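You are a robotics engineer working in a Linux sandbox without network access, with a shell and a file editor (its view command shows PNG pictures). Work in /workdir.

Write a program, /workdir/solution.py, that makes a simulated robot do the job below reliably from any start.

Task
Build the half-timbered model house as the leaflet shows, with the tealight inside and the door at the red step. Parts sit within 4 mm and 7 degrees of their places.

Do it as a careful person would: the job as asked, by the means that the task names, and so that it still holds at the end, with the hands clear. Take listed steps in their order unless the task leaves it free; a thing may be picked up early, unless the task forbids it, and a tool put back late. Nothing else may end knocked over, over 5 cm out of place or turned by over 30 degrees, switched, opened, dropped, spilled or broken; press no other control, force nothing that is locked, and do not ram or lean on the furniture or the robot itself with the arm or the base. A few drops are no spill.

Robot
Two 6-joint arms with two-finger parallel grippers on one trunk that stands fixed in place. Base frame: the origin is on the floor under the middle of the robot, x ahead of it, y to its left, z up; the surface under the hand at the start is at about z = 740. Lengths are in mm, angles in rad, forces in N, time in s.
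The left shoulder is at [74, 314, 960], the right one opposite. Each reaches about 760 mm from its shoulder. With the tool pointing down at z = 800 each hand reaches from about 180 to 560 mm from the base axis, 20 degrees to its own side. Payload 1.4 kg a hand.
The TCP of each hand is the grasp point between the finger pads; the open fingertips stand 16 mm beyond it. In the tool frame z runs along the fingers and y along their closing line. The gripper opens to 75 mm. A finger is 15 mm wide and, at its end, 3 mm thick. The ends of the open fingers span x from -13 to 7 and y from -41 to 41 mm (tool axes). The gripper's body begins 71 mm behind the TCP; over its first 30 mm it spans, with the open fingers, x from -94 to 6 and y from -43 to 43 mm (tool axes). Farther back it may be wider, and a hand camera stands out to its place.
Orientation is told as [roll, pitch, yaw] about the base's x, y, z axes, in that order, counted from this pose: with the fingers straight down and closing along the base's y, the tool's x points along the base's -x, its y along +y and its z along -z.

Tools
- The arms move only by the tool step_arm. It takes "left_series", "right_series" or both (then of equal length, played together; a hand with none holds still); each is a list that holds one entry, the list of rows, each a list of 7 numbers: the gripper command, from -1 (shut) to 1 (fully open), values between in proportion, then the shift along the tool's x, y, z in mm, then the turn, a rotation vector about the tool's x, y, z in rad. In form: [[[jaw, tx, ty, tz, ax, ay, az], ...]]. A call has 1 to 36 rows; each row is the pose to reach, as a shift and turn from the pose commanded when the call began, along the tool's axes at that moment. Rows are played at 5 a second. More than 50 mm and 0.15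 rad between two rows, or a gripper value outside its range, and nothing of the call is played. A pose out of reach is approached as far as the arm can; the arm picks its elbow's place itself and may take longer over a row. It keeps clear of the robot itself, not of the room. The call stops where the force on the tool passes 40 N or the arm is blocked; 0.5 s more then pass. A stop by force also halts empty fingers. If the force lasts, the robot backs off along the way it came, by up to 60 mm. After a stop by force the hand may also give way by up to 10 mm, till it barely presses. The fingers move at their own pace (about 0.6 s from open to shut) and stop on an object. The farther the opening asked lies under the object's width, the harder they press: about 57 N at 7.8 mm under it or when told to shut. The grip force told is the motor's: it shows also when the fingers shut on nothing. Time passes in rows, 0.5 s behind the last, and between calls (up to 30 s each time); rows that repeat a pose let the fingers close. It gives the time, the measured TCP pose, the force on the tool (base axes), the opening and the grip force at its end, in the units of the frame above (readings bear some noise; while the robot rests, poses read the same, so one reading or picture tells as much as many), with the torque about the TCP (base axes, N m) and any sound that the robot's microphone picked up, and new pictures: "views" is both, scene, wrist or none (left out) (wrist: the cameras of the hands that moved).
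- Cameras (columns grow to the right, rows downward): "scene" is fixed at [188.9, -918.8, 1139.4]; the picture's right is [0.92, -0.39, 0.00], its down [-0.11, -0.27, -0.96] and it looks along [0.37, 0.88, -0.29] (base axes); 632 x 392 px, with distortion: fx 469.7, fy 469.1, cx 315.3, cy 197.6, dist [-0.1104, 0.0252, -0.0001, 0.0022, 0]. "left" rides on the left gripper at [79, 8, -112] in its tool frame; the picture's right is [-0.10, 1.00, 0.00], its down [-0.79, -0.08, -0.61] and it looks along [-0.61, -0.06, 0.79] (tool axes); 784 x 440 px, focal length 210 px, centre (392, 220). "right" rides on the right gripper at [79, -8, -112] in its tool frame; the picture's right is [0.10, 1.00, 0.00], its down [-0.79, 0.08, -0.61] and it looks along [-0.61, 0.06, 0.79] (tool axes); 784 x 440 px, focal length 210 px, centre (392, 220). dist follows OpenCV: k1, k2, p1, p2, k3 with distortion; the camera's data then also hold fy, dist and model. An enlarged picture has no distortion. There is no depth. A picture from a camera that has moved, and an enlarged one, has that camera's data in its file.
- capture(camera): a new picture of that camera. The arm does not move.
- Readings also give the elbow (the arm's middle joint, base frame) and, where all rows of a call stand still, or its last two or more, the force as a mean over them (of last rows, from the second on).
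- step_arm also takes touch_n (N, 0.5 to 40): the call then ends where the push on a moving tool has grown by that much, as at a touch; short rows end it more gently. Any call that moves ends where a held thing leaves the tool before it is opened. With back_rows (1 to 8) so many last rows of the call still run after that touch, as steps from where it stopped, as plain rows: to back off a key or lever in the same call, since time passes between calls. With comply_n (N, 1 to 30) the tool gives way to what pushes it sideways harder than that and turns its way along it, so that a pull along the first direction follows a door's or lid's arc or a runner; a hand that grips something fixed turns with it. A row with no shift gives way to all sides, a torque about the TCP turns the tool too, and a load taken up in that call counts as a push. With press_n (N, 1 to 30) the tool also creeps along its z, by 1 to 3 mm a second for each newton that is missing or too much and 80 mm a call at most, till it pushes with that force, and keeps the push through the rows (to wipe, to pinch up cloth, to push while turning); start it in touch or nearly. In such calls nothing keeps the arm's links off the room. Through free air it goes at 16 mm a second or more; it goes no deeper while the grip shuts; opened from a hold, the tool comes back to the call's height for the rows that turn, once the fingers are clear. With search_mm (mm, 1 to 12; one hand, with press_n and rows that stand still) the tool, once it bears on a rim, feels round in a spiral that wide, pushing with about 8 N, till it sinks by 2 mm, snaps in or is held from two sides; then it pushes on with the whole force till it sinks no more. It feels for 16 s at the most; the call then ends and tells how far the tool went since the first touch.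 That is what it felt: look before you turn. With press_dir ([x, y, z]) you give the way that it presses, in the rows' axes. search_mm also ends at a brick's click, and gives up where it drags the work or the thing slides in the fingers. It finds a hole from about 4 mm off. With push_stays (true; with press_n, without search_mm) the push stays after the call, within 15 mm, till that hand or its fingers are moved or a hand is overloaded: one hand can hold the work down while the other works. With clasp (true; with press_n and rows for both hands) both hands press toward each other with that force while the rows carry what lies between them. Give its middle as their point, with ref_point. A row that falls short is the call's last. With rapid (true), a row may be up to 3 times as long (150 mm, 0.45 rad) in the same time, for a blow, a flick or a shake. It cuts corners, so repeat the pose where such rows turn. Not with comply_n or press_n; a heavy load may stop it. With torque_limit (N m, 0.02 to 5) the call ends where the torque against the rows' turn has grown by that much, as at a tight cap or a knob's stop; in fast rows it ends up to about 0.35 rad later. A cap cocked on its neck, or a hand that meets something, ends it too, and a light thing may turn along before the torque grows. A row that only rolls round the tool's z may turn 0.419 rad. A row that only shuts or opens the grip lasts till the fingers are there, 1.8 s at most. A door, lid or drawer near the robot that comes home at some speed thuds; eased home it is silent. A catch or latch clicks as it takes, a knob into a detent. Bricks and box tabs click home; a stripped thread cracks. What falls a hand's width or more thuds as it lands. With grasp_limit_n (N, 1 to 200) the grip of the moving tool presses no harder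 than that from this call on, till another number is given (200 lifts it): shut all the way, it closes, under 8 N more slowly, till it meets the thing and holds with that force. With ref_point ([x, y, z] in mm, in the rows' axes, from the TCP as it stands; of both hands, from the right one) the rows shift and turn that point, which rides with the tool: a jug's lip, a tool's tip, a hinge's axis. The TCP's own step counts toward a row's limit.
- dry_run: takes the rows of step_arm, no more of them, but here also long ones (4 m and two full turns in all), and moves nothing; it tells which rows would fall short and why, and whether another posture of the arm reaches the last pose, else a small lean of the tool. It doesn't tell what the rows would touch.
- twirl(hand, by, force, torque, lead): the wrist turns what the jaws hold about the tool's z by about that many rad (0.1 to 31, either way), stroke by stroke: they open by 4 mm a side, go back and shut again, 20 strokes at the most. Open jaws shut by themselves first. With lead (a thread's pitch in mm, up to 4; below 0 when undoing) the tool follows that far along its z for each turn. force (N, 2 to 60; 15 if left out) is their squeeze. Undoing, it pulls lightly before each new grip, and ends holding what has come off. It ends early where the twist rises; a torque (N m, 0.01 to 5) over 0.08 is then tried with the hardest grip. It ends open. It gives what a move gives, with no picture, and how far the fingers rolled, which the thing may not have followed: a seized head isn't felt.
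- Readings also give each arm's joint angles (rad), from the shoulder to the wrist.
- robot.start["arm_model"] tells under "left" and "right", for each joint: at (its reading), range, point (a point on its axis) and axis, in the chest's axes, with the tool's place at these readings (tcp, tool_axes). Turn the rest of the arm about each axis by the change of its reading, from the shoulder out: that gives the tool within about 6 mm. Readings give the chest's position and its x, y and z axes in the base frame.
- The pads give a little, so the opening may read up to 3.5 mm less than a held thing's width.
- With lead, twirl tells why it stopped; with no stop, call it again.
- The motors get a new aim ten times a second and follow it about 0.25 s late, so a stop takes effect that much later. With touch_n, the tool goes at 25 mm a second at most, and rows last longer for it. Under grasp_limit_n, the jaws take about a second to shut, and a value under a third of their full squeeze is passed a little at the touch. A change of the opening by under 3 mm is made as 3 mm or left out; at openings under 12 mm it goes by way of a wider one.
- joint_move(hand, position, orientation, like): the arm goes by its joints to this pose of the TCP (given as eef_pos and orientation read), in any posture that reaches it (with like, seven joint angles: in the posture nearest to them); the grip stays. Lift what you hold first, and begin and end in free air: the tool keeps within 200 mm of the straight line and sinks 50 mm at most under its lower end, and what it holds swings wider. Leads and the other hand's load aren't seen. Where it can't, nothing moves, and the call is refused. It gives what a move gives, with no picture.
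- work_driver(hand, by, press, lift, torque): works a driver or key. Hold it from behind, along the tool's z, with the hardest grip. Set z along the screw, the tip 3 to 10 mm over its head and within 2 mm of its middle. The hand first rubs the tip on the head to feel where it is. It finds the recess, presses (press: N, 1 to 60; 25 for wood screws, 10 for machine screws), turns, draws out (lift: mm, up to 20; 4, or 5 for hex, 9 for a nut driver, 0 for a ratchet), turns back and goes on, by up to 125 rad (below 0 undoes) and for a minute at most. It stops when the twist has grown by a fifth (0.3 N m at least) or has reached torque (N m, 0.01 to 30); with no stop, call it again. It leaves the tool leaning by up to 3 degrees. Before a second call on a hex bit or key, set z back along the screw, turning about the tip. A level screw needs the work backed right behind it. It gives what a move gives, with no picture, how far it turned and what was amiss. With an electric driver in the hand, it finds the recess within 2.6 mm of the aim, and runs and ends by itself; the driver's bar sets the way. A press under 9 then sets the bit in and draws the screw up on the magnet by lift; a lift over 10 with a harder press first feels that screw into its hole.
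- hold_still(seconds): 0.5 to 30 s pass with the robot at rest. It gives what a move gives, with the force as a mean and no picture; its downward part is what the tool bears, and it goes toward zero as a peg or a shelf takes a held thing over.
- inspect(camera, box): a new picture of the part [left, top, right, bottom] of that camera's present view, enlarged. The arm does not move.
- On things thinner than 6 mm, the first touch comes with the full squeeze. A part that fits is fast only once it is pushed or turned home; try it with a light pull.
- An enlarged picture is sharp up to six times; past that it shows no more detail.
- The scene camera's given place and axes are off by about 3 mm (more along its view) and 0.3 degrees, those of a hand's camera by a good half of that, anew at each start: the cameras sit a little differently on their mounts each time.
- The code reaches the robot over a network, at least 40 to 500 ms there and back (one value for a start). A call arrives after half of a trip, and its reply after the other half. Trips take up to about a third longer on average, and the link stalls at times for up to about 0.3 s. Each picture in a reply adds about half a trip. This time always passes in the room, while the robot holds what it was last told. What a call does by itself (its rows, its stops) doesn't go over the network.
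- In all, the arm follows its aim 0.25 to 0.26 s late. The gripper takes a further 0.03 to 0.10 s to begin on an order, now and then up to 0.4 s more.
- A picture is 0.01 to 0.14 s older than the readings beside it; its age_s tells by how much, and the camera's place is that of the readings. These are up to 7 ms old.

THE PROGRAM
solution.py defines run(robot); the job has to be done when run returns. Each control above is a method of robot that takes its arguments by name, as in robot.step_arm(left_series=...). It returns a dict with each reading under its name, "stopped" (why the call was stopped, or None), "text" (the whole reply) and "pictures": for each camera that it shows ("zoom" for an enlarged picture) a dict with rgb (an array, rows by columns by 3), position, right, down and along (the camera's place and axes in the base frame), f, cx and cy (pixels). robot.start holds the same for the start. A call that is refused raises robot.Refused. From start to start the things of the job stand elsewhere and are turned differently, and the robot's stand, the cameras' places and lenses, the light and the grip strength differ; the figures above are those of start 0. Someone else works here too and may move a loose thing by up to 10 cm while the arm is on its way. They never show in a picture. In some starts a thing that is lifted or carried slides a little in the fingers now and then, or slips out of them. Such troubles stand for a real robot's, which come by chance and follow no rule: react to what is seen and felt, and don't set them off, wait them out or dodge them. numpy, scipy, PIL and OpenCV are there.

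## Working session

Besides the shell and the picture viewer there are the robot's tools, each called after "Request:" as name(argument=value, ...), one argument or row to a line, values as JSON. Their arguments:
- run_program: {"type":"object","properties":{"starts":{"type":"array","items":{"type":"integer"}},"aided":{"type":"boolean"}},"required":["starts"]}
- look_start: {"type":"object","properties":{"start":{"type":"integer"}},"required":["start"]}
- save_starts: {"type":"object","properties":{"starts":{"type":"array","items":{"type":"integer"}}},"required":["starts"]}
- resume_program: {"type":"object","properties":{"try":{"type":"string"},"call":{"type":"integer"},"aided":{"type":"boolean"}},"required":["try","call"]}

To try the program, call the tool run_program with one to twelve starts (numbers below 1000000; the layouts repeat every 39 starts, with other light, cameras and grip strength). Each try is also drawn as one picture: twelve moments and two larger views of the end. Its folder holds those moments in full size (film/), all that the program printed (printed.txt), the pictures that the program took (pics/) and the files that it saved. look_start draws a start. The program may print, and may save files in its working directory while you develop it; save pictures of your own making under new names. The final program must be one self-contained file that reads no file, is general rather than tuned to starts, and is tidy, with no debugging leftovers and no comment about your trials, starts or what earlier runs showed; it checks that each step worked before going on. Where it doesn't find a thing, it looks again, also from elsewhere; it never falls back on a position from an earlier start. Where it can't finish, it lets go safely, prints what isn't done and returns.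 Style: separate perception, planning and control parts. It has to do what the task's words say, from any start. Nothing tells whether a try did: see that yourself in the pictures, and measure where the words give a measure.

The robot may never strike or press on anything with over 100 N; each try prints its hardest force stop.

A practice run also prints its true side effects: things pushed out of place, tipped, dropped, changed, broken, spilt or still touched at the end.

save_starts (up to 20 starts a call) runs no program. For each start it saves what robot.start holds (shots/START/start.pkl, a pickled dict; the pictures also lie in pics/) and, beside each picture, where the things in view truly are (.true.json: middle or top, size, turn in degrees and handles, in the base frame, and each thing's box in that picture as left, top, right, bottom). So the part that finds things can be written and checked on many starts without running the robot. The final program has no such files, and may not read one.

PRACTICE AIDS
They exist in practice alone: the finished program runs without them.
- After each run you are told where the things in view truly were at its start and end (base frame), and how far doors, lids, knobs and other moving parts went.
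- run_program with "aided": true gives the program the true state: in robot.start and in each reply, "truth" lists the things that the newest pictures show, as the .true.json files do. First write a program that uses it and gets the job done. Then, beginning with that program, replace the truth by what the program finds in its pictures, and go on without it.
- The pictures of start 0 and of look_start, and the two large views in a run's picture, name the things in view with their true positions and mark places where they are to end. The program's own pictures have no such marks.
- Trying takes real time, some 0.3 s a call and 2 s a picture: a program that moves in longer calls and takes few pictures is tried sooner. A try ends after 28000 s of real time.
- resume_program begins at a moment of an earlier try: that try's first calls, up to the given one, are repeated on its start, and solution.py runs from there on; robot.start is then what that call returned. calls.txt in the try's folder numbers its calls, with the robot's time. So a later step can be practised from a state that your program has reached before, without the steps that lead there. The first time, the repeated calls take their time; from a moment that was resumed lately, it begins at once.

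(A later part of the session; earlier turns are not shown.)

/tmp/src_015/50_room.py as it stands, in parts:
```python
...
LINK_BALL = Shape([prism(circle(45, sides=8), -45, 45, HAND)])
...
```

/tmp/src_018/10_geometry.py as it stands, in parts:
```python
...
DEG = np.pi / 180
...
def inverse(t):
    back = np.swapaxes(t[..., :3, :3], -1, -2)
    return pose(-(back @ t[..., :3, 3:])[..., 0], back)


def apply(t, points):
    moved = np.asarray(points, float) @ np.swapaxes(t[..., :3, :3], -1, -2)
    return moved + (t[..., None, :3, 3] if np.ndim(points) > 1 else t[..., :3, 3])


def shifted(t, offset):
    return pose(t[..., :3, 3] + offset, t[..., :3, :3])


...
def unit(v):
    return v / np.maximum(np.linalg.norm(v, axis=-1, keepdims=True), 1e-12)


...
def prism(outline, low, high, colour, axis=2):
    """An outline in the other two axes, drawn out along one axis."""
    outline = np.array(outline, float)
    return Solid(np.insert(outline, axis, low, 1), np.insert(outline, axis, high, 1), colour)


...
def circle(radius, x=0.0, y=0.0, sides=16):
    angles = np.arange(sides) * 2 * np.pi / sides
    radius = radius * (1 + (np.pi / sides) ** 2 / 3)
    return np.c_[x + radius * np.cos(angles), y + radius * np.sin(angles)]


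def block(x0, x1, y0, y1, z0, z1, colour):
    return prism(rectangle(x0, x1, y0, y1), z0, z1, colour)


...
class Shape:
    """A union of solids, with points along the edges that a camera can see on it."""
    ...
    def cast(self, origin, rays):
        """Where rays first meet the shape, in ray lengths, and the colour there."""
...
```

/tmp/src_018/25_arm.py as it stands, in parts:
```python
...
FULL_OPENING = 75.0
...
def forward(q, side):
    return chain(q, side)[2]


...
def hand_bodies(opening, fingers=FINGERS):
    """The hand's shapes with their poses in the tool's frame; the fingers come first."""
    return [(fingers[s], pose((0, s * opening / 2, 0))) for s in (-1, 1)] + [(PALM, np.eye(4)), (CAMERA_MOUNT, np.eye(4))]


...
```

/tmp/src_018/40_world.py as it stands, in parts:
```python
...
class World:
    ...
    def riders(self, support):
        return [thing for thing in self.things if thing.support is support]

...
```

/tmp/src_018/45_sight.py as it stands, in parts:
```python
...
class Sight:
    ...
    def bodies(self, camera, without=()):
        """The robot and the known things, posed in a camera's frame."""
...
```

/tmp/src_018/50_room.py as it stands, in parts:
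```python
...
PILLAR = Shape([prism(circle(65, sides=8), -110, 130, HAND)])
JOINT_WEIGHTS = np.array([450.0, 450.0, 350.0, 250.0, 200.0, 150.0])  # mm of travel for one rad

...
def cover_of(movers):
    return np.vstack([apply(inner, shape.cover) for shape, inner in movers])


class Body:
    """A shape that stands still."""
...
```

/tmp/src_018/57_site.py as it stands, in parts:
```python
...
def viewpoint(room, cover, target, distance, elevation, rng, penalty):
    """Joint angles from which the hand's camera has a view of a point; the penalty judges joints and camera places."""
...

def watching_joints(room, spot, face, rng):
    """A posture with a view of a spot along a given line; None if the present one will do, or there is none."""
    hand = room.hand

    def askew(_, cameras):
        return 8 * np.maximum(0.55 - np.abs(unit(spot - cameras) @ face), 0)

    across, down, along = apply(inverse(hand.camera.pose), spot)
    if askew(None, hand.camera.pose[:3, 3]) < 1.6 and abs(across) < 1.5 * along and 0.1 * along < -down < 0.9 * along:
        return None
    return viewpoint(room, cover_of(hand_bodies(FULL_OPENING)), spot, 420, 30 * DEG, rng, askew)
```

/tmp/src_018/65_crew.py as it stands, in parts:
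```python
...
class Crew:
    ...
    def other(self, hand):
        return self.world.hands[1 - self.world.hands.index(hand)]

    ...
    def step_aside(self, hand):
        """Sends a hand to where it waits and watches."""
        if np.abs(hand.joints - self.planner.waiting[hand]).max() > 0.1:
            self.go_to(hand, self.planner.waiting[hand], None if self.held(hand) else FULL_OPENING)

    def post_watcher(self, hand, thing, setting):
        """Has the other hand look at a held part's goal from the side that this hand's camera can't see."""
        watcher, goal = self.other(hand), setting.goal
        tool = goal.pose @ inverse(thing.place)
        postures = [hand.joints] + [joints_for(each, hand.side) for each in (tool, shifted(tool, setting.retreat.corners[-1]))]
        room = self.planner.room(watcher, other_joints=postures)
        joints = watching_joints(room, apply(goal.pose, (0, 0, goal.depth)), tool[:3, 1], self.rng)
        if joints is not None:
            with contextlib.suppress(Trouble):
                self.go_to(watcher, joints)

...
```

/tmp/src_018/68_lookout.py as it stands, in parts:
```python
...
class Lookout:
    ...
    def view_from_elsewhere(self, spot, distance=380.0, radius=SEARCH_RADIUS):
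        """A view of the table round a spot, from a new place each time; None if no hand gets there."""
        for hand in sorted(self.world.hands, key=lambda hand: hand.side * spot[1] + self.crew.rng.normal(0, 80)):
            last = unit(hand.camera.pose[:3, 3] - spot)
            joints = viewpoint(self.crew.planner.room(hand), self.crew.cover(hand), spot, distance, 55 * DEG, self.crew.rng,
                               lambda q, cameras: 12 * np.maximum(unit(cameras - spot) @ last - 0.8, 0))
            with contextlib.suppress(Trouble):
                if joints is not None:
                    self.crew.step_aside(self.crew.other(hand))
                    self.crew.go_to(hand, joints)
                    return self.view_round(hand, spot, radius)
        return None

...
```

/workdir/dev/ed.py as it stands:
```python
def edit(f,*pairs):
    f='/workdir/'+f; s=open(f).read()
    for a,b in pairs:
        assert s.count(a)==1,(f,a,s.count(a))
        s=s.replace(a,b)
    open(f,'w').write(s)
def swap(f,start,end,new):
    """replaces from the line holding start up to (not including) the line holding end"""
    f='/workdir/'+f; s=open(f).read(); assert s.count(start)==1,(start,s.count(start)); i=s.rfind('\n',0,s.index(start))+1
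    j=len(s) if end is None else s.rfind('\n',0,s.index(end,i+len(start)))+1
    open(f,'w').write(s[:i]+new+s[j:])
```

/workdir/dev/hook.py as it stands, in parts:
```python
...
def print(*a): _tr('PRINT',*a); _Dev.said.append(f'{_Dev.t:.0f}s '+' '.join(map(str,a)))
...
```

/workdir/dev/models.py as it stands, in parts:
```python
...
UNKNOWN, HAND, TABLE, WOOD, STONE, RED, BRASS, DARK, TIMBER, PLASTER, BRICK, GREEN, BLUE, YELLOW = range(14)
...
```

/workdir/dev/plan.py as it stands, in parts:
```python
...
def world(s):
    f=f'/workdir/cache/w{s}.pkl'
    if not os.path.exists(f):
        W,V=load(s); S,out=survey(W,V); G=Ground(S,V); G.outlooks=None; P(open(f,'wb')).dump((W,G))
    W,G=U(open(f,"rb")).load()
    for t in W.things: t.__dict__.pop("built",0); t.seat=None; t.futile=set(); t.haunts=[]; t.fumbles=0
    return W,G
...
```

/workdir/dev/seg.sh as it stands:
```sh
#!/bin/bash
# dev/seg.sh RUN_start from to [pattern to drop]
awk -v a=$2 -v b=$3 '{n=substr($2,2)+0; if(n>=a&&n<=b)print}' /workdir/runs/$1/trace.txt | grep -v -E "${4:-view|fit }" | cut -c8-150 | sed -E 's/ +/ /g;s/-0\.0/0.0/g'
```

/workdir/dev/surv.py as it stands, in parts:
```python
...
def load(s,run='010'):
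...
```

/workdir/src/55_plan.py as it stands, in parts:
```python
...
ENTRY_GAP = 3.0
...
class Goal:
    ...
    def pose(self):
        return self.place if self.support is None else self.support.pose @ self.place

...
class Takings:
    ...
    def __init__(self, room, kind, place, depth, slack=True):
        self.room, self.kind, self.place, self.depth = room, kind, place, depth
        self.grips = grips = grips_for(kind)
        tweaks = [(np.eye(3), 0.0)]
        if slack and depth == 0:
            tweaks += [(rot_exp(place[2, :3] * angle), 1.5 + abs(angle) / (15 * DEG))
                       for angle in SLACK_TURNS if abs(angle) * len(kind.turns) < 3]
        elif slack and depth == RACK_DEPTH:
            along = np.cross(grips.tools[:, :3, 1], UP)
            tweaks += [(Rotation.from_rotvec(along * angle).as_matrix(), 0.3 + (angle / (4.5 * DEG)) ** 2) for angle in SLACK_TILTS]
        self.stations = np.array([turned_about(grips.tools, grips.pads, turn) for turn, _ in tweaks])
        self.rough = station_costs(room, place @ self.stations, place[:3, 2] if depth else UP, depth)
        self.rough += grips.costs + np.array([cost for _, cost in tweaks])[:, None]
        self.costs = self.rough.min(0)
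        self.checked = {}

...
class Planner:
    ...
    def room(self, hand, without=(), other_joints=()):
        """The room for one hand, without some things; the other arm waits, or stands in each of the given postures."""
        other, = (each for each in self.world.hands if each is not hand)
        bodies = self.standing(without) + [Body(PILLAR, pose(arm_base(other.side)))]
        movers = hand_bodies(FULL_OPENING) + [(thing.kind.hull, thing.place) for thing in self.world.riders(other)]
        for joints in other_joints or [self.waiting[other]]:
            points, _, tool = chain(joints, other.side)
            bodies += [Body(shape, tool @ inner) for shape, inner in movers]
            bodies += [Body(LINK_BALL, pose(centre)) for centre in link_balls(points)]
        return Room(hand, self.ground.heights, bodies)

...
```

```bash
cd /workdir; python3 - <<'E'
exec(open('dev/ed.py').read())
edit('src/55_plan.py',
('1.5 + abs(angle) / (15 * DEG))','1.5 + abs(angle / (15 * DEG)) ** 1.3)'),
('''        movers = hand_bodies(FULL_OPENING) + [(thing.kind.hull, thing.place) for thing in self.world.riders(other)]
''','''        movers = [(HAND_BERTH, np.eye(4))] + [(thing.kind.hull, thing.place) for thing in self.world.riders(other)]
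'''),
('Body(LINK_BALL, pose(centre))','Body(LINK_BERTH, pose(centre))'))
edit('src/50_room.py',
('''JOINT_WEIGHTS =''','''HAND_BERTH = Shape([block(-135, 140, -85, 85, -180, 55, HAND)])  # what each arm leaves to the other
LINK_BERTH = Shape([prism(circle(88, sides=8), -88, 88, HAND)])
JOINT_WEIGHTS ='''))
swap('src/57_site.py','def watching_joints(',None,'''def watching_joints(room, points, face, screens, rng):
    """A posture with a view of some points, along a given line and past some bodies.

    None if the present one will do, or there is none.
    """
    hand, spot = room.hand, points.mean(0)

    def poorness(_, cameras):
        hidden = [np.any([body.shape.cast(apply(body.back, point), (cameras - point) @ body.place[:3, :3])[0] < 1
                          for body in screens], 0) for point in points]
        crossing = np.maximum(hand.side * (cameras[:, 1] - spot[1]) + 100, 0)
        return 8 * np.maximum(0.55 - np.abs(unit(spot - cameras) @ face), 0) + 4 * np.mean(hidden, 0) + crossing / 150

    across, down, along = apply(inverse(hand.camera.pose), spot)
    present = poorness(None, hand.camera.pose[None, :3, 3])[0] if abs(across) < 1.5 * along and 0.1 < -down / along < 0.9 else np.inf
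    joints = None if present < 1.6 else viewpoint(room, cover_of(hand_bodies(FULL_OPENING)), spot, 420, 30 * DEG, rng, poorness)
    if joints is None or poorness(None, (forward(joints, hand.side) @ hand.camera.place)[None, :3, 3])[0] > present - 0.5:
        return None
    return joints
''')
edit('src/65_crew.py',
('''        joints = watching_joints(room, apply(goal.pose, (0, 0, goal.depth)), tool[:3, 1], self.rng)
''','''        screens = [Body(each.kind.hull, each.pose) for each in self.world.things if each.built]
        screens += [Body(shape, shifted(tool, goal.depth * goal.way_out) @ inner) for shape, inner in hand_bodies(hand.opening)[2:]]
        points = apply(shifted(goal.pose, (goal.depth + ENTRY_GAP) * goal.way_out), self.rng.choice(thing.kind.hull.cover, 10))
        joints = watching_joints(room, points, tool[:3, 1], screens, self.rng)
'''),
('''    def post_watcher(''','''    def make_way_for(self, hand):
        """Has the other hand step aside; if this one is in its way, this one goes first."""
        try:
            self.step_aside(self.other(hand))
        except Trouble:
            self.step_aside(hand)
            self.step_aside(self.other(hand))

    def post_watcher('''))
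edit('src/68_lookout.py',('self.crew.step_aside(self.crew.other(hand))','self.crew.make_way_for(hand)'))
s=open('src/70_skills.py').read().replace('self.crew.step_aside(self.crew.other(hand))','self.crew.make_way_for(hand)'); open('src/70_skills.py','w').write(s)
E
dev/seg.sh 018_start44 605 700 | grep -v -E "travel|glide|settle" | cut -c1-130
```

```text
c605 DONE ridge beam [0.8 1.5 0.2][1.2 0.0 0.5]
c605 TAKE roof half right (598,-226,745 y-84) cost 0.2 lean 20 slack 0 grip [0.0 -4.7 16.5] cpu 171
c611 jaw 0 -> 25.2 grip 59.8
c612 SET roof half (332,-25,899 y10) cost 0.9 lean 65 
c616 work [2.6 -5.2 37.2][-0.9 0.0 -0.7] seat [0.3 0.5] sd [0.18 0.26 0.21 0.12 0.11 0.13]
c619 work [0.0 3.5 12.7][0.2 0.2 0.4] seat [0.3 0.5] sd [0.14 0.19 0.16 0.09 0.08 0.10]
c620 press 13 to 3.7 f0 [3.6 6.4 4.2][0.5 -0.6 0.7] aim [0.0 2.2] [0.0 0.0] w 25.2
c621 press 6 to -0.8 f0.0 [3.7 7.6 2.7][0.8 -1.0 1.0] aim [0.0 2.2] [0.0 0.0] w 25.2
c622 press 6 to -1.0 f0.0 [4.4 7.0 2.4][0.9 -1.0 1.2] aim [0.0 2.2] [0.0 0.0] w 25.2
c623 press 6 to -1.0 f1.5 [4.8 7.3 1.8][0.9 -1.2 1.4] aim [0.0 2.2] [0.0 0.0] w 25.2
c624 press 6 to -1.0 f3.0 [4.2 7.1 1.3][0.7 -1.2 1.5] aim [0.0 2.2] [0.0 0.0] w 25.2
c625 press 6 to -1.0 f0.7 [4.7 6.6 2.2][1.1 -1.1 1.5] aim [0.0 -0.4] [0.0 0.0] w 25.2
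c627 jaw 44 -> 44.4 grip 0.0
c630 PRINT Setback: the roof half stands 4.3 mm and 2 degrees off.
c630 TAKE roof half right (335,-23,902 y7) cost 0.3 lean 24 slack 0 grip [0.0 -4.7 16.5] cpu 179
c638 jaw 0 -> 25.2 grip 59.9
c639 SET roof half (332,-25,899 y9) cost 0.2 lean 25 
c643 work [-0.3 0.4 35.0][0.1 -0.3 -0.3] seat [0.1 0.5] sd [0.21 0.22 0.23 0.12 0.12 0.13]
c646 work [0.3 1.9 14.1][-0.2 0.0 -0.1] seat [0.1 0.5] sd [0.15 0.16 0.18 0.10 0.09 0.10]
c647 press 13 to 3.7 f0 [1.6 3.0 2.7][0.2 -0.2 0.2] aim [0.0 2.2] [0.0 0.0] w 25.2
c648 press 6 to -1.0 f0.0 [0.4 3.7 -0.8][0.0 -0.1 0.5] aim [0.0 2.2] [0.0 0.0] w 25.2
c649 press 6 to -1.0 f0.7 [0.4 2.1 -0.8][0.1 -0.2 0.2] aim [0.0 -0.4] [0.0 0.0] w 25.2
c651 jaw 44 -> 44.4 grip 0.1
c654 DONE roof half [0.7 1.3 -0.6][0.5 -0.1 0.1]
c654 TAKE roof half left (624,276,745 y-95) cost 0.4 lean 20 slack 0 grip [0.0 -4.7 16.5] cpu 188
c662 jaw 0 -> 25.2 grip 59.4
c663 SET roof half (320,54,899 y-170) cost 0.9 lean 65 
c667 work [-6.5 2.4 37.4][-0.4 0.7 0.1] seat [-0.1 -0.7] sd [0.18 0.27 0.22 0.11 0.11 0.12]
c670 work [-2.9 5.5 14.4][0.3 0.4 -0.5] seat [-0.2 -0.8] sd [0.14 0.21 0.18 0.08 0.08 0.10]
c671 press 13 to 3.7 f0 [-4.1 5.7 3.5][0.5 0.6 -0.4] aim [0.0 2.2] [0.0 0.0] w 25.2
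c672 press 6 to -1.0 f0.0 [-4.8 7.0 1.8][0.9 1.0 -0.9] aim [0.0 2.2] [0.0 0.0] w 25.2
c673 press 6 to -1.0 f0.0 [-4.7 7.5 0.7][1.0 1.1 -1.0] aim [0.0 2.2] [0.0 0.0] w 25.2
c674 press 6 to -1.0 f0.7 [-4.6 6.9 0.7][1.1 1.0 -1.3] aim [0.0 -0.4] [0.0 0.0] w 25.2
c676 jaw 44 -> 44.4 grip 0.0
c679 PRINT Setback: the roof half stands 6.4 mm and 2 degrees off.
c679 TAKE roof half left (325,56,902 y-169) cost 0.2 lean 35 slack 0 grip [0.0 -4.7 16.5] cpu 195
c686 jaw 0 -> 25.2 grip 60.1
c687 SET roof half (320,52,899 y-170) cost 0.2 lean 35 
c691 work [0.2 -1.3 35.3][-0.6 0.5 0.4] seat [-0.3 -0.3] sd [0.20 0.20 0.22 0.11 0.11 0.12]
c694 work [-2.2 3.1 13.5][0.0 0.1 0.0] seat [-0.3 -0.3] sd [0.14 0.15 0.18 0.09 0.09 0.09]
c695 press 13 to 3.7 f0 [-1.5 2.5 2.9][-0.2 -0.1 0.4] aim [0.0 2.2] [0.0 0.0] w 25.2
c696 press 6 to -1.0 f0.0 [-0.3 3.9 -0.7][0.1 0.0 0.1] aim [0.0 2.2] [0.0 0.0] w 25.2
c697 press 6 to -1.0 f0.7 [0.0 2.3 -0.5][0.2 0.0 0.0] aim [0.0 -0.4] [0.0 0.0] w 25.2
c699 jaw 44 -> 44.4 grip 0.0
```

```bash
cd /workdir; dev/seg.sh 018_start44 612 700 | grep -E "settle" | cut -c1-130; python3 - <<'E'
import pickle,numpy as np
np.set_printoptions(precision=2,suppress=True,linewidth=170)
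C=pickle.load(open('runs/018_start44/calls.pkl','rb'))
for c in C:
    if c['n'] in (617,620,621,623,624,644,647,648,668,671,672,673,692,695,696) and 'command' in c:
        r=c['reply']; h=c['side']; print(c['n'],'cmd',c['command'],'diff',((c['read']-c['command'])*1000).round(),'F',r[h+'_force'],r[h+'_moment'],c['sag'])
E
```

```text
c617 settle miss [0.2 0.3 1.0] [0.3 -0.2 0.2] sag [-0.2 -0.1 0.4]
c637 settle miss [0.0 -1.5 0.8] [0.0 -0.1 -0.2] sag [-0.1 0.1 0.3]
c644 settle miss [-0.3 -0.1 0.6] [-0.1 -0.1 -0.1] sag [-0.1 0.1 0.3]
c661 settle miss [-0.9 0.5 -1.6] [0.0 0.6 -0.1] sag [0.0 0.0 0.4]
c668 settle miss [3.2 -0.5 2.5] [-0.1 -0.7 0.1] sag [-0.2 0.1 0.3]
c685 settle miss [-1.3 0.0 -0.3] [0.0 0.5 -0.1] sag [-0.1 0.1 0.3]
c692 settle miss [1.5 -0.3 0.6] [0.1 -0.1 0.1] sag [-0.2 0.1 0.2]
617 cmd [ 0.4   0.18  2.1   0.38  0.49 -1.17] diff [-2.  6.  4.  7. 11. -6.] F [0.5, 0.2, -1.3] [0.01, -0.01, -0.03] [-0.17 -0.07  0.41]
620 cmd [ 0.43  0.19  2.13  0.29  0.5  -1.11] diff [-2.  2. -5.  1. 10. -1.] F [0.4, 0.7, 0.0] [-0.04, -0.03, -0.04] [-0.18 -0.08  0.36]
621 cmd [ 0.44  0.2   2.14  0.26  0.5  -1.09] diff [-6. -9. -0.  1.  6. -4.] F [0.7, -1.5, 0.0] [-0.02, -0.06, -0.05] [-0.18 -0.08  0.36]
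623 cmd [ 0.44  0.2   2.14  0.26  0.51 -1.09] diff [-11.  -9.  -4.  -7.   1. -12.] F [-1.9, -1.5, 1.8] [-0.01, -0.17, -0.13] [-0.18 -0.08  0.36]
624 cmd [ 0.45  0.21  2.15  0.27  0.51 -1.09] diff [-14. -16.  -5. -12.   1. -12.] F [-1.9, -2.6, 2.3] [-0.01, -0.16, -0.11] [-0.18 -0.08  0.36]
644 cmd [ 0.69  0.28  1.69  0.88  1.21 -1.07] diff [1. 4. 5. 6. 9. 3.] F [0.6, 0.5, -0.6] [-0.04, -0.02, -0.02] [-0.13  0.09  0.3 ]
647 cmd [ 0.72  0.3   1.7   0.84  1.22 -1.05] diff [-4.  3.  3.  4.  4. -3.] F [1.7, 1.7, -0.5] [-0.08, 0.04, 0.02] [-0.12  0.09  0.27]
648 cmd [ 0.72  0.31  1.71  0.83  1.22 -1.04] diff [-1. -3.  4.  8.  8. -7.] F [-1.3, -1.1, -0.9] [0.0, -0.05, -0.01] [-0.12  0.09  0.27]
668 cmd [ 0.34 -0.13  2.51 -0.08  0.66 -0.58] diff [-1.  4. -1.  9. 13.  0.] F [-0.3, 0.0, -0.3] [0.09, 0.05, -0.01] [-0.05  0.05  0.38]
671 cmd [ 0.37 -0.09  2.52 -0.16  0.68 -0.54] diff [-5.  3. -4.  6.  8. -2.] F [-0.8, 0.4, 1.1] [0.02, -0.05, 0.08] [-0.2   0.08  0.25]
672 cmd [ 0.38 -0.07  2.53 -0.19  0.69 -0.53] diff [-12.  -9.  -1.   7.   2.  -9.] F [-1.3, 1.5, 0.6] [0.05, -0.1, 0.06] [-0.2   0.08  0.25]
673 cmd [ 0.38 -0.07  2.53 -0.19  0.69 -0.53] diff [-8. -6.  2. -4.  4. -6.] F [-1.1, 1.8, 1.4] [0.08, -0.03, 0.02] [-0.2   0.08  0.25]
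692 cmd [ 0.57  0.01  2.06  0.62  1.12 -0.68] diff [-1.  9. -3.  7.  7.  1.] F [1.7, -0.3, -1.1] [0.02, 0.02, -0.01] [-0.13  0.07  0.27]
695 cmd [ 0.59  0.04  2.07  0.57  1.13 -0.65] diff [-7.  9. -8. 16.  3. -2.] F [0.2, -0.2, -0.8] [0.04, 0.02, 0.03] [-0.21  0.09  0.24]
696 cmd [ 0.6   0.05  2.07  0.56  1.13 -0.64] diff [-4. -1. -3. 15.  4. -2.] F [-1.0, 2.1, -1.1] [-0.02, 0.0, -0.05] [-0.21  0.09  0.24]
```

```bash
cd /workdir; ls; wc -l src/*.py
```

```text
__pycache__
build.sh
cache
dev
mock
mont.py
pics
runs
shots
solution.py
src
start0
v
    17 src/00_head.py
   268 src/10_geometry.py
   247 src/20_parts.py
    99 src/25_arm.py
   204 src/30_vision.py
   149 src/35_search.py
   220 src/40_world.py
   166 src/45_sight.py
    65 src/47_ground.py
   164 src/50_room.py
   398 src/55_plan.py
   226 src/56_shove.py
   124 src/57_site.py
   164 src/60_control.py
    71 src/65_crew.py
   181 src/68_lookout.py
   218 src/70_skills.py
   110 src/80_job.py
  3091 total
```

```bash
cd /workdir; cat src/70_skills.py
```

```text
# ======================================================================
# Control: shoving a thing, taking a part, and setting it into its place
# ======================================================================

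GENTLE_GRIP, FULL_GRIP = 15, 200
DABS = 15
DAB_DEPTH = 3.8
MOST_TRIM = np.array([2.5, 2.5, 0.03])


class Insertion:
    """Lowers a held part into its seat, dabbing until it finds the way in."""

    def __init__(self, crew, hand, thing, goal):
        self.world, self.arm, self.thing, self.goal = crew.world, crew.arms[hand], thing, goal
        self.way_in = np.r_[ENTRY_SHIFTS.get(thing.kind, (0, 0)), 0.0] if goal.final else np.zeros(3)
        self.aside, self.trim = self.way_in, np.zeros(3)  # in x, y and yaw: where it aims, and what the arm needs on top
        self.lag = 2.3  # so far the part stays over its command on the way down
        self.misses, self.rng = 0, crew.rng

    @property
    def offset(self):
        return inverse(self.world.seat_pose(self.thing.kind, self.goal)) @ self.thing.pose

    @property
    def height(self):
        return self.offset[2, 3]

    @property
    def foot(self):
        return apply(self.thing.place, (0, 0, self.thing.kind.hull.low[2]))

    def tool_at(self, height):
        x, y, yaw = self.aside + self.trim
        return self.world.seat_pose(self.thing.kind, self.goal) @ flat_pose(x, y, height, yaw) @ inverse(self.thing.place)

    def hover(self, height, **options):
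        self.arm.settle(self.tool_at(height), self.foot, **options)

    def lower(self, heights, force=0.0):
        forces = np.outer(np.linspace(0, force, len(heights)), -self.goal.pose[:3, 2])
        self.arm.press([self.tool_at(height - self.lag) for height in heights], forces, self.foot)
        self.world.loosen(self.thing, between_pads(self.thing, 0.3, 0.4 * DEG))
        for touched in self.world.carriers(self.thing.kind):
            self.world.loosen(touched, spread(0.15, 0.15, 0, 0.15 * DEG, 0.15 * DEG, 0.1 * DEG))
        self.world.loosen(self.goal.support, sliding(self.goal.support, 0.2, 0.1 * DEG))

    def is_past(self, rim):
        return self.height < rim - 1.3

    def aim_anew(self, rim):
        """Learns from a dab that met the rim, and aims a little elsewhere."""
        self.misses += 1
        miss = np.r_[self.offset[:2, 3], yaw_of(self.offset)] - self.aside
        self.trim = np.clip(self.trim - 0.4 * np.clip(miss, -MOST_TRIM, MOST_TRIM), -MOST_TRIM, MOST_TRIM)
        self.aside = self.way_in + self.rng.uniform(-1, 1, 3) * (1, 1, 0.008) * min(0.3 * (self.misses - 1), 2.2)
        self.lag = min(self.lag + 0.7 * max(self.height - rim - 0.8, 0), 5.5)

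    def dab(self, rim):
        """Comes down lightly on a rim; tells whether the part went past it."""
        top, bottom = np.clip(self.height, rim, rim + 2) + 3 + self.lag, max(rim - DAB_DEPTH, -1.0)
        self.lower(np.r_[top, top, top, np.linspace(top, bottom, 9)[1:], bottom, bottom])
        return self.is_past(rim)

    def sink(self):
        """Follows the guides down; tells whether the part is near enough home to be let go."""
        stride, force = 5.0, 0.0
        while self.height > 1.5 and force < 4:
            before = self.height
            self.lower(np.linspace(before, max(before - stride, -1.0), 7)[1:], force)
            if self.height < before - min(0.3 * stride, 0.5 * before):
                stride = 16.0
            elif self.height > self.goal.depth - 3:
                return False
            else:
                stride, force = 5.0, force + 1.5
        if self.height > min(0.35 * self.goal.depth + 0.6, 7):
            return False
        self.aside = self.aside - 1.2 * self.way_in
        self.lower(np.linspace(self.height, -1.0, 6), 0.7)
        return True


class Builder:
    def __init__(self, crew, lookout):
        self.crew, self.lookout, self.world, self.arms = crew, lookout, crew.world, crew.arms
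        self.gripped = 0.0  # the opening at which the fingers last met a part

    def check_place(self, hand, thing, must_show):
        before = thing.pose
        there = self.lookout.locate(hand, thing)
        if there is False or must_show and not there:
            raise Missing(base_of(thing))
        distance, angle = offset_between(thing.kind, thing.pose, before)
        if distance > 14 or angle > 10 * DEG:
            raise Trouble(f"the {base_of(thing).kind.name} stands elsewhere now")

    def reach_for(self, hand, thing, station, approach):
        """Brings the tool to a pose that is given in a thing's frame."""
        arm, way = self.arms[hand], approach.corners[-1]
        self.crew.make_way_for(hand)
        self.crew.go_to(hand, joints_for(shifted(thing.pose @ station, way), hand.side), approach.opening)
        self.check_place(hand, thing, True)
        above = shifted(thing.pose @ station, way)
        with self.crew.way_out(hand, above):
            arm.glide(above, shifted(thing.pose @ station, unit(way) * 6))
            self.check_place(hand, thing, False)
            arm.settle(thing.pose @ station, within=2.0, tries=2)

    def shove(self, shove):
        """Pushes a thing over the table with the shut fingers, and looks where it has got to."""
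        hand, thing, arm = shove.hand, shove.thing, self.arms[shove.hand]
        self.reach_for(hand, thing, shifted(shove.tools[0], 5 * UP), shove.approach)
        first = thing.pose
        tools = first @ shove.tools
        with contextlib.suppress(Trouble):
            arm.push(tools, shove.tip, 0.6 * thing.kind.weight, min(0.6 * thing.kind.weight, 1.5))
        arm.relax()
        start, end, tip = (apply(tool, shove.tip) for tool in (tools[0], tools[-1], hand.pose))
        share = np.clip((tip - start) @ (end - start) / ((end - start) @ (end - start)), 0, 1.3)
        self.world.reset(thing, None, first @ blend(np.eye(4), shove.path[-1], share), sliding(thing, 4, 4 * DEG, 0.3))
        apart = shifted(hand.pose, 3 * UP + SHOVE_GAP * unit((tools[-2] - tools[-1])[:3, 3]))
        arm.glide(apart, shifted(apart, shove.retreat.corners[-1]))
        if not self.lookout.locate(hand, thing, (12, 14 * DEG)):
            self.lookout.search(thing)
        if gap(thing.pose, first)[0] < 0.2 * gap(shove.path[-1], np.eye(4))[0]:
            thing.futile.add((hand, shove.contact))

    def take(self, thing, taking):
        """Grips a part and lifts it into free air."""
        hand, arm = taking.hand, self.arms[taking.hand]
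        thing.haunts, thing.fumbles = [Goal(thing.support, thing.place, guided_depth(thing))] * (thing.support is not None), 0
        self.reach_for(hand, thing, taking.station, taking.approach)
        arm.set_jaw(0, grasp_limit_n=GENTLE_GRIP if thing.kind is TEALIGHT else FULL_GRIP)
        if not max(taking.width - 5.5, 1.0) < hand.opening < taking.width + 3:
            arm.set_jaw(taking.approach.opening)
            arm.glide(shifted(hand.pose, taking.approach.corners[-1]))
            self.world.loosen(base_of(thing), sliding(base_of(thing), 4, 4 * DEG))
            raise Missing(thing)
        if thing.support is not None:
            self.world.loosen(thing.support, sliding(thing.support, 1.0, 0.5 * DEG))
        self.world.hand_over(thing, hand)
        self.centre_in_hand(thing, taking)
        self.gripped = hand.opening
        lift = [shifted(hand.pose, corner) for corner in taking.lift.corners]
        with self.crew.way_out(hand, lift[-1]):
            arm.glide(*lift)
        self.check_grip(hand)

    def centre_in_hand(self, thing, taking):
        """The closing fingers have centred the part and set it square between them."""
        slack = gap(taking.grip, taking.station)[1] > 1e-3
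        if slack:
            thing.place = inverse(taking.grip) @ taking.station @ thing.place
        self.world.loosen(thing, between_pads(thing, 2.5 if slack else 0.7, (4 if slack else 1) * DEG, 5, 5 * DEG))
        information = np.linalg.inv(between_pads(thing, 300, 3, 0.3, 0.5 * DEG))
        self.world.absorb(thing, taking.hand, inverse(taking.grip), information)

    def has_grip(self, hand):
        return max(self.gripped - 5.0, 1.0) < hand.opening < self.gripped + 5.0

    def check_grip(self, hand):
        if not self.has_grip(hand):
            raise Trouble(f"the {self.crew.held(hand).kind.name} has left the fingers")

    def set_down(self, thing, setting):
        """Carries a held part to its goal and lets it go there."""
        hand, goal, arm = setting.hand, setting.goal, self.arms[setting.hand]
        thing.haunts, thing.fumbles = [goal] * (goal.support is not None) + thing.haunts[-1:], thing.fumbles + 1
        self.crew.make_way_for(hand)
        self.crew.go_to(hand, joints_for(shifted(goal.pose @ inverse(thing.place), setting.entry.corners[-1]), hand.side))
        self.check_grip(hand)
        if goal.final:
            self.crew.post_watcher(hand, thing, setting)
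        self.lookout.sight_work(hand, thing, goal, False)
        if np.any(np.greater(gap(inverse(thing.place), setting.grip), (9, 7 * DEG))):
            raise Trouble(f"the {thing.kind.name} has shifted in the fingers")
        with self.crew.way_out(hand, *(shifted(goal.pose @ inverse(thing.place), corner) for corner in setting.entry.corners)):
            if goal.support is None:
                self.lay_down(hand, goal.pose @ inverse(thing.place))
            else:
                self.insert(hand, thing, goal, setting.entry)
        arm.relax()
        arm.set_jaw(setting.retreat.opening)
        self.world.hand_over(thing, goal.support)
        arm.glide(shifted(hand.pose, setting.retreat.corners[-1]))
        if goal.support is None:
            level = rot_z(yaw_of(thing.pose @ inverse(goal.pose))) @ goal.pose[:3, :3]
            self.world.reset(thing, None, pose((*thing.pose[:2, 3], goal.pose[2, 3]), level), sliding(thing, 2, 2 * DEG, 0.3))
        else:
            self.lookout.confirm(hand, thing, goal)

    def lay_down(self, hand, tool):
        self.arms[hand].settle(shifted(tool, 2 * ENTRY_GAP * UP), tries=1)
        self.arms[hand].press(shifted(tool, np.outer(np.linspace(2, -3.3, 7), UP)), np.outer(np.linspace(0, 0.5, 7), -UP))

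    def insert(self, hand, thing, goal, entry):
        insertion, rims = Insertion(self.crew, hand, thing, goal), [goal.depth]
        if goal.depth > 50 and np.hypot(*np.subtract(*entry.corners)[:2]) < 1:
            rims = [*PEG_TOPS, goal.depth]
        elif goal.depth > 50:
            self.arms[hand].settle(shifted(insertion.tool_at(0), entry.corners[-1]), insertion.foot, 1.5)
        insertion.hover(rims[0] + 2 * ENTRY_GAP, tries=1)
        missed = None
        for _ in range(DABS + len(rims)):
            self.lookout.sight_work(hand, thing, goal, True)
            self.check_grip(hand)
            if missed is not None:
                insertion.aim_anew(missed)
            rim = next((each for each in rims if not insertion.is_past(each)), goal.depth)
            missed = None if insertion.dab(rim) else rim
            if missed is None and rim == goal.depth:
                if insertion.sink():
                    return
                missed = rim
                if insertion.height < rim - 6:
                    self.arms[hand].glide(insertion.tool_at(rim + ENTRY_GAP))
        raise Trouble(f"the {thing.kind.name} doesn't go into its place")
```

```bash
cd /workdir; cat dev/all.sh; ./build.sh dev/hook.py; nohup dev/all.sh $(seq 0 38) > /tmp/pall2.txt 2>&1 &
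cat src/80_job.py src/65_crew.py
```

```text
#!/bin/bash
# dev/all.sh N...: planning dry runs, only the notable items
cd /workdir; a=(); b=(); i=0; for s in "$@"; do ((i++%2)) && b+=($s) || a+=($s); done
(python3 dev/plan.py ${a[@]} - > /tmp/pa.txt 2>&1 & python3 dev/plan.py ${b[@]} - > /tmp/pb.txt 2>&1; wait)
cat /tmp/pa.txt /tmp/pb.txt | sort -n | sed -E 's/ [a-z]{2}[LR][0-3]( |$)/ /g;s/ [a-z]{2}[LR][0-3]( |$)/ /g;s/ [a-z]{2}[LR][0-3]( |$)/ /g;s/ [0-9.]+s \|/ |/' | cut -c1-220
# ======================================================================
# The job: the leaflet's steps in their order, and what to do when one goes wrong
# ======================================================================

MOST_SITE_STEPS = 16
MOST_STEPS, MOST_SETBACKS = 30, 10  # for one part


class Job:
    def __init__(self, robot):
        self.crew = Crew(robot)
        self.world, self.planner = self.crew.world, self.crew.planner
        self.lookout = Lookout(self.crew)
        self.builder = Builder(self.crew, self.lookout)
        self.plinth, self.setbacks = self.world.things[0], 0
        self.goals = [(kind, Goal(self.plinth, place, kind.depth, True)) for step in LEAFLET for kind, place in step]

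    def open_goals(self):
        filled = [(thing.kind, thing.seat.place) for thing in self.world.things if thing.built]
        return [(kind, goal) for kind, goal in self.goals
                if not any(other is kind and gap(place, goal.place)[0] < 1 for other, place in filled)]

    def attempt(self, step, *arguments):
        """Does a step; after trouble, finds out where things are."""
        lost = None
        try:
            return step(*arguments)
        except Trouble as trouble:
            print(f"Setback: {trouble}.")
            self.setbacks += 1
            if isinstance(trouble, Missing):
                lost = trouble.thing
        for hand in self.world.hands:
            if self.crew.held(hand) and not self.builder.has_grip(hand):
                lost = self.crew.held(hand)
        return lost and self.attempt(self.lookout.search, lost)

    def carry_out(self, move):
        if isinstance(move, Shove):
            self.builder.shove(move)
        else:
            self.builder.take(move.thing, move.taking)
            self.builder.set_down(move.thing, move.setting)

    def put_away(self, goals=()):
        """Sets down a part that is still in a hand: at one of the goals, or else on a rest. Tells whether there was one."""
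        for hand in self.world.hands:
            if thing := self.crew.held(hand):
                standing = self.planner.standing()
                choices = [[each for kind, goal in goals if kind is thing.kind for each in goal.variants(kind)],
                           self.planner.rests_for(thing, standing), self.planner.table_rests(thing.kind, standing)]
                settings = (self.planner.setting_for(hand, thing, each) for each in choices[np.clip(thing.fumbles - 2, 0, 2):])
                if not (setting := next(filter(None, settings), None)):
                    raise Trouble(f"there is no way to set the {thing.kind.name} down")
                self.builder.set_down(thing, setting)
                return True
        return False

    def bring_plinth_nearer(self):
        """Does the next move toward a site where the arms reach the whole house; tells whether it is there."""
        if not self.plinth.known:
            raise Missing(self.plinth)
        if self.put_away():
            return False
        move, site = plan_site(self.planner, self.plinth)
        self.crew.choose_waiting(site)
        if move:
            self.carry_out(move)
        return move is None

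    def advance(self, kind, goals):
        """Does the next move toward having a part of this kind built in."""
        if self.put_away([(kind, goal) for goal in goals]):
            return
        things = [thing for thing in self.world.things if thing.kind is kind and not thing.built]
        for thing in [self.plinth] + things:
            if not thing.known:
                raise Missing(base_of(thing))
        if not (move := plan_move(self.planner, things, goals)):
            raise Trouble(f"there is no way to build the {kind.name} in")
        self.carry_out(move)

    def build(self):
        for _ in range(MOST_SITE_STEPS):
            if self.attempt(self.bring_plinth_nearer):
                break
        steps, least = 0, np.inf
        while left := self.open_goals():
            if len(left) < least:
                steps, self.setbacks, least = 0, 0, len(left)
            if steps >= MOST_STEPS or self.setbacks >= MOST_SETBACKS:
                break
            kind, steps = left[0][0], steps + 1
            self.attempt(self.advance, kind, [goal for each, goal in left if each is kind])

    def finish(self):
        for _ in range(4):
            self.attempt(self.put_away)
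        for hand in self.world.hands:
            self.attempt(self.crew.step_aside, hand)
        left = self.open_goals()
        print("Not built in: " + ", ".join(kind.name for kind, _ in left) + "." if left else "The house is built.")


def run(robot):
    cv2.setNumThreads(1)
    job = Job(robot)
    job.lookout.survey()
    job.build()
    job.finish()
# ======================================================================
# Control: both arms, and their ways through free air
# ======================================================================


class Crew:
    def __init__(self, robot):
        self.world = world = World()
        self.arms = {hand: Arm(robot, world, hand) for hand in map(world.add_hand, ("left", "right"))}
        self.cameras = {hand: Camera(robot, world, hand) for hand in world.hands}
        self.planner, self.rng = Planner(world), np.random.default_rng(1)

    def other(self, hand):
        return self.world.hands[1 - self.world.hands.index(hand)]

    def held(self, hand):
        return next(iter(self.world.riders(hand)), None)

    def cover(self, hand, opening=None):
        """Points that stand for the hand and what it holds."""
        movers = hand_bodies(hand.opening) + ([] if opening is None else hand_bodies(opening)[:2])
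        return cover_of(movers + [(thing.kind.hull, thing.place) for thing in self.world.riders(hand)])

    def go_to(self, hand, joints, opening=None):
        room = self.planner.room(hand, other_joints=[self.other(hand).joints])
        corners, dip = room.route(hand.joints, joints, self.cover(hand, opening), self.rng)
        if dip > TRAVEL_GAP / 2:
            raise Trouble(f"the {hand.name} arm has no clear way")
        self.arms[hand].travel(corners, opening)

    def step_aside(self, hand):
        """Sends a hand to where it waits and watches."""
        if np.abs(hand.joints - self.planner.waiting[hand]).max() > 0.1:
            self.go_to(hand, self.planner.waiting[hand], None if self.held(hand) else FULL_OPENING)

    def make_way_for(self, hand):
        """Has the other hand step aside; if this one is in its way, this one goes first."""
        try:
            self.step_aside(self.other(hand))
        except Trouble:
            self.step_aside(hand)
            self.step_aside(self.other(hand))

    def post_watcher(self, hand, thing, setting):
        """Has the other hand look at a held part's goal from the side that this hand's camera can't see."""
        watcher, goal = self.other(hand), setting.goal
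        tool = goal.pose @ inverse(thing.place)
        postures = [hand.joints] + [joints_for(each, hand.side) for each in (tool, shifted(tool, setting.retreat.corners[-1]))]
        room = self.planner.room(watcher, other_joints=postures)
        screens = [Body(each.kind.hull, each.pose) for each in self.world.things if each.built]
        screens += [Body(shape, shifted(tool, goal.depth * goal.way_out) @ inner) for shape, inner in hand_bodies(hand.opening)[2:]]
        points = apply(shifted(goal.pose, (goal.depth + ENTRY_GAP) * goal.way_out), self.rng.choice(thing.kind.hull.cover, 10))
        joints = watching_joints(room, points, tool[:3, 1], screens, self.rng)
        if joints is not None:
            with contextlib.suppress(Trouble):
                self.go_to(watcher, joints)

    def choose_waiting(self, house):
        for hand in self.world.hands:
            joints = waiting_joints(self.planner.room(hand), house, np.random.default_rng(0))
            self.planner.waiting[hand] = self.planner.waiting[hand] if joints is None else joints

    @contextlib.contextmanager
    def way_out(self, hand, *tools):
        """On trouble in close quarters, the hand backs out through these poses."""
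        try:
            yield
        except Trouble:
            with contextlib.suppress(Trouble):
                self.arms[hand].glide(*tools)
            raise
```

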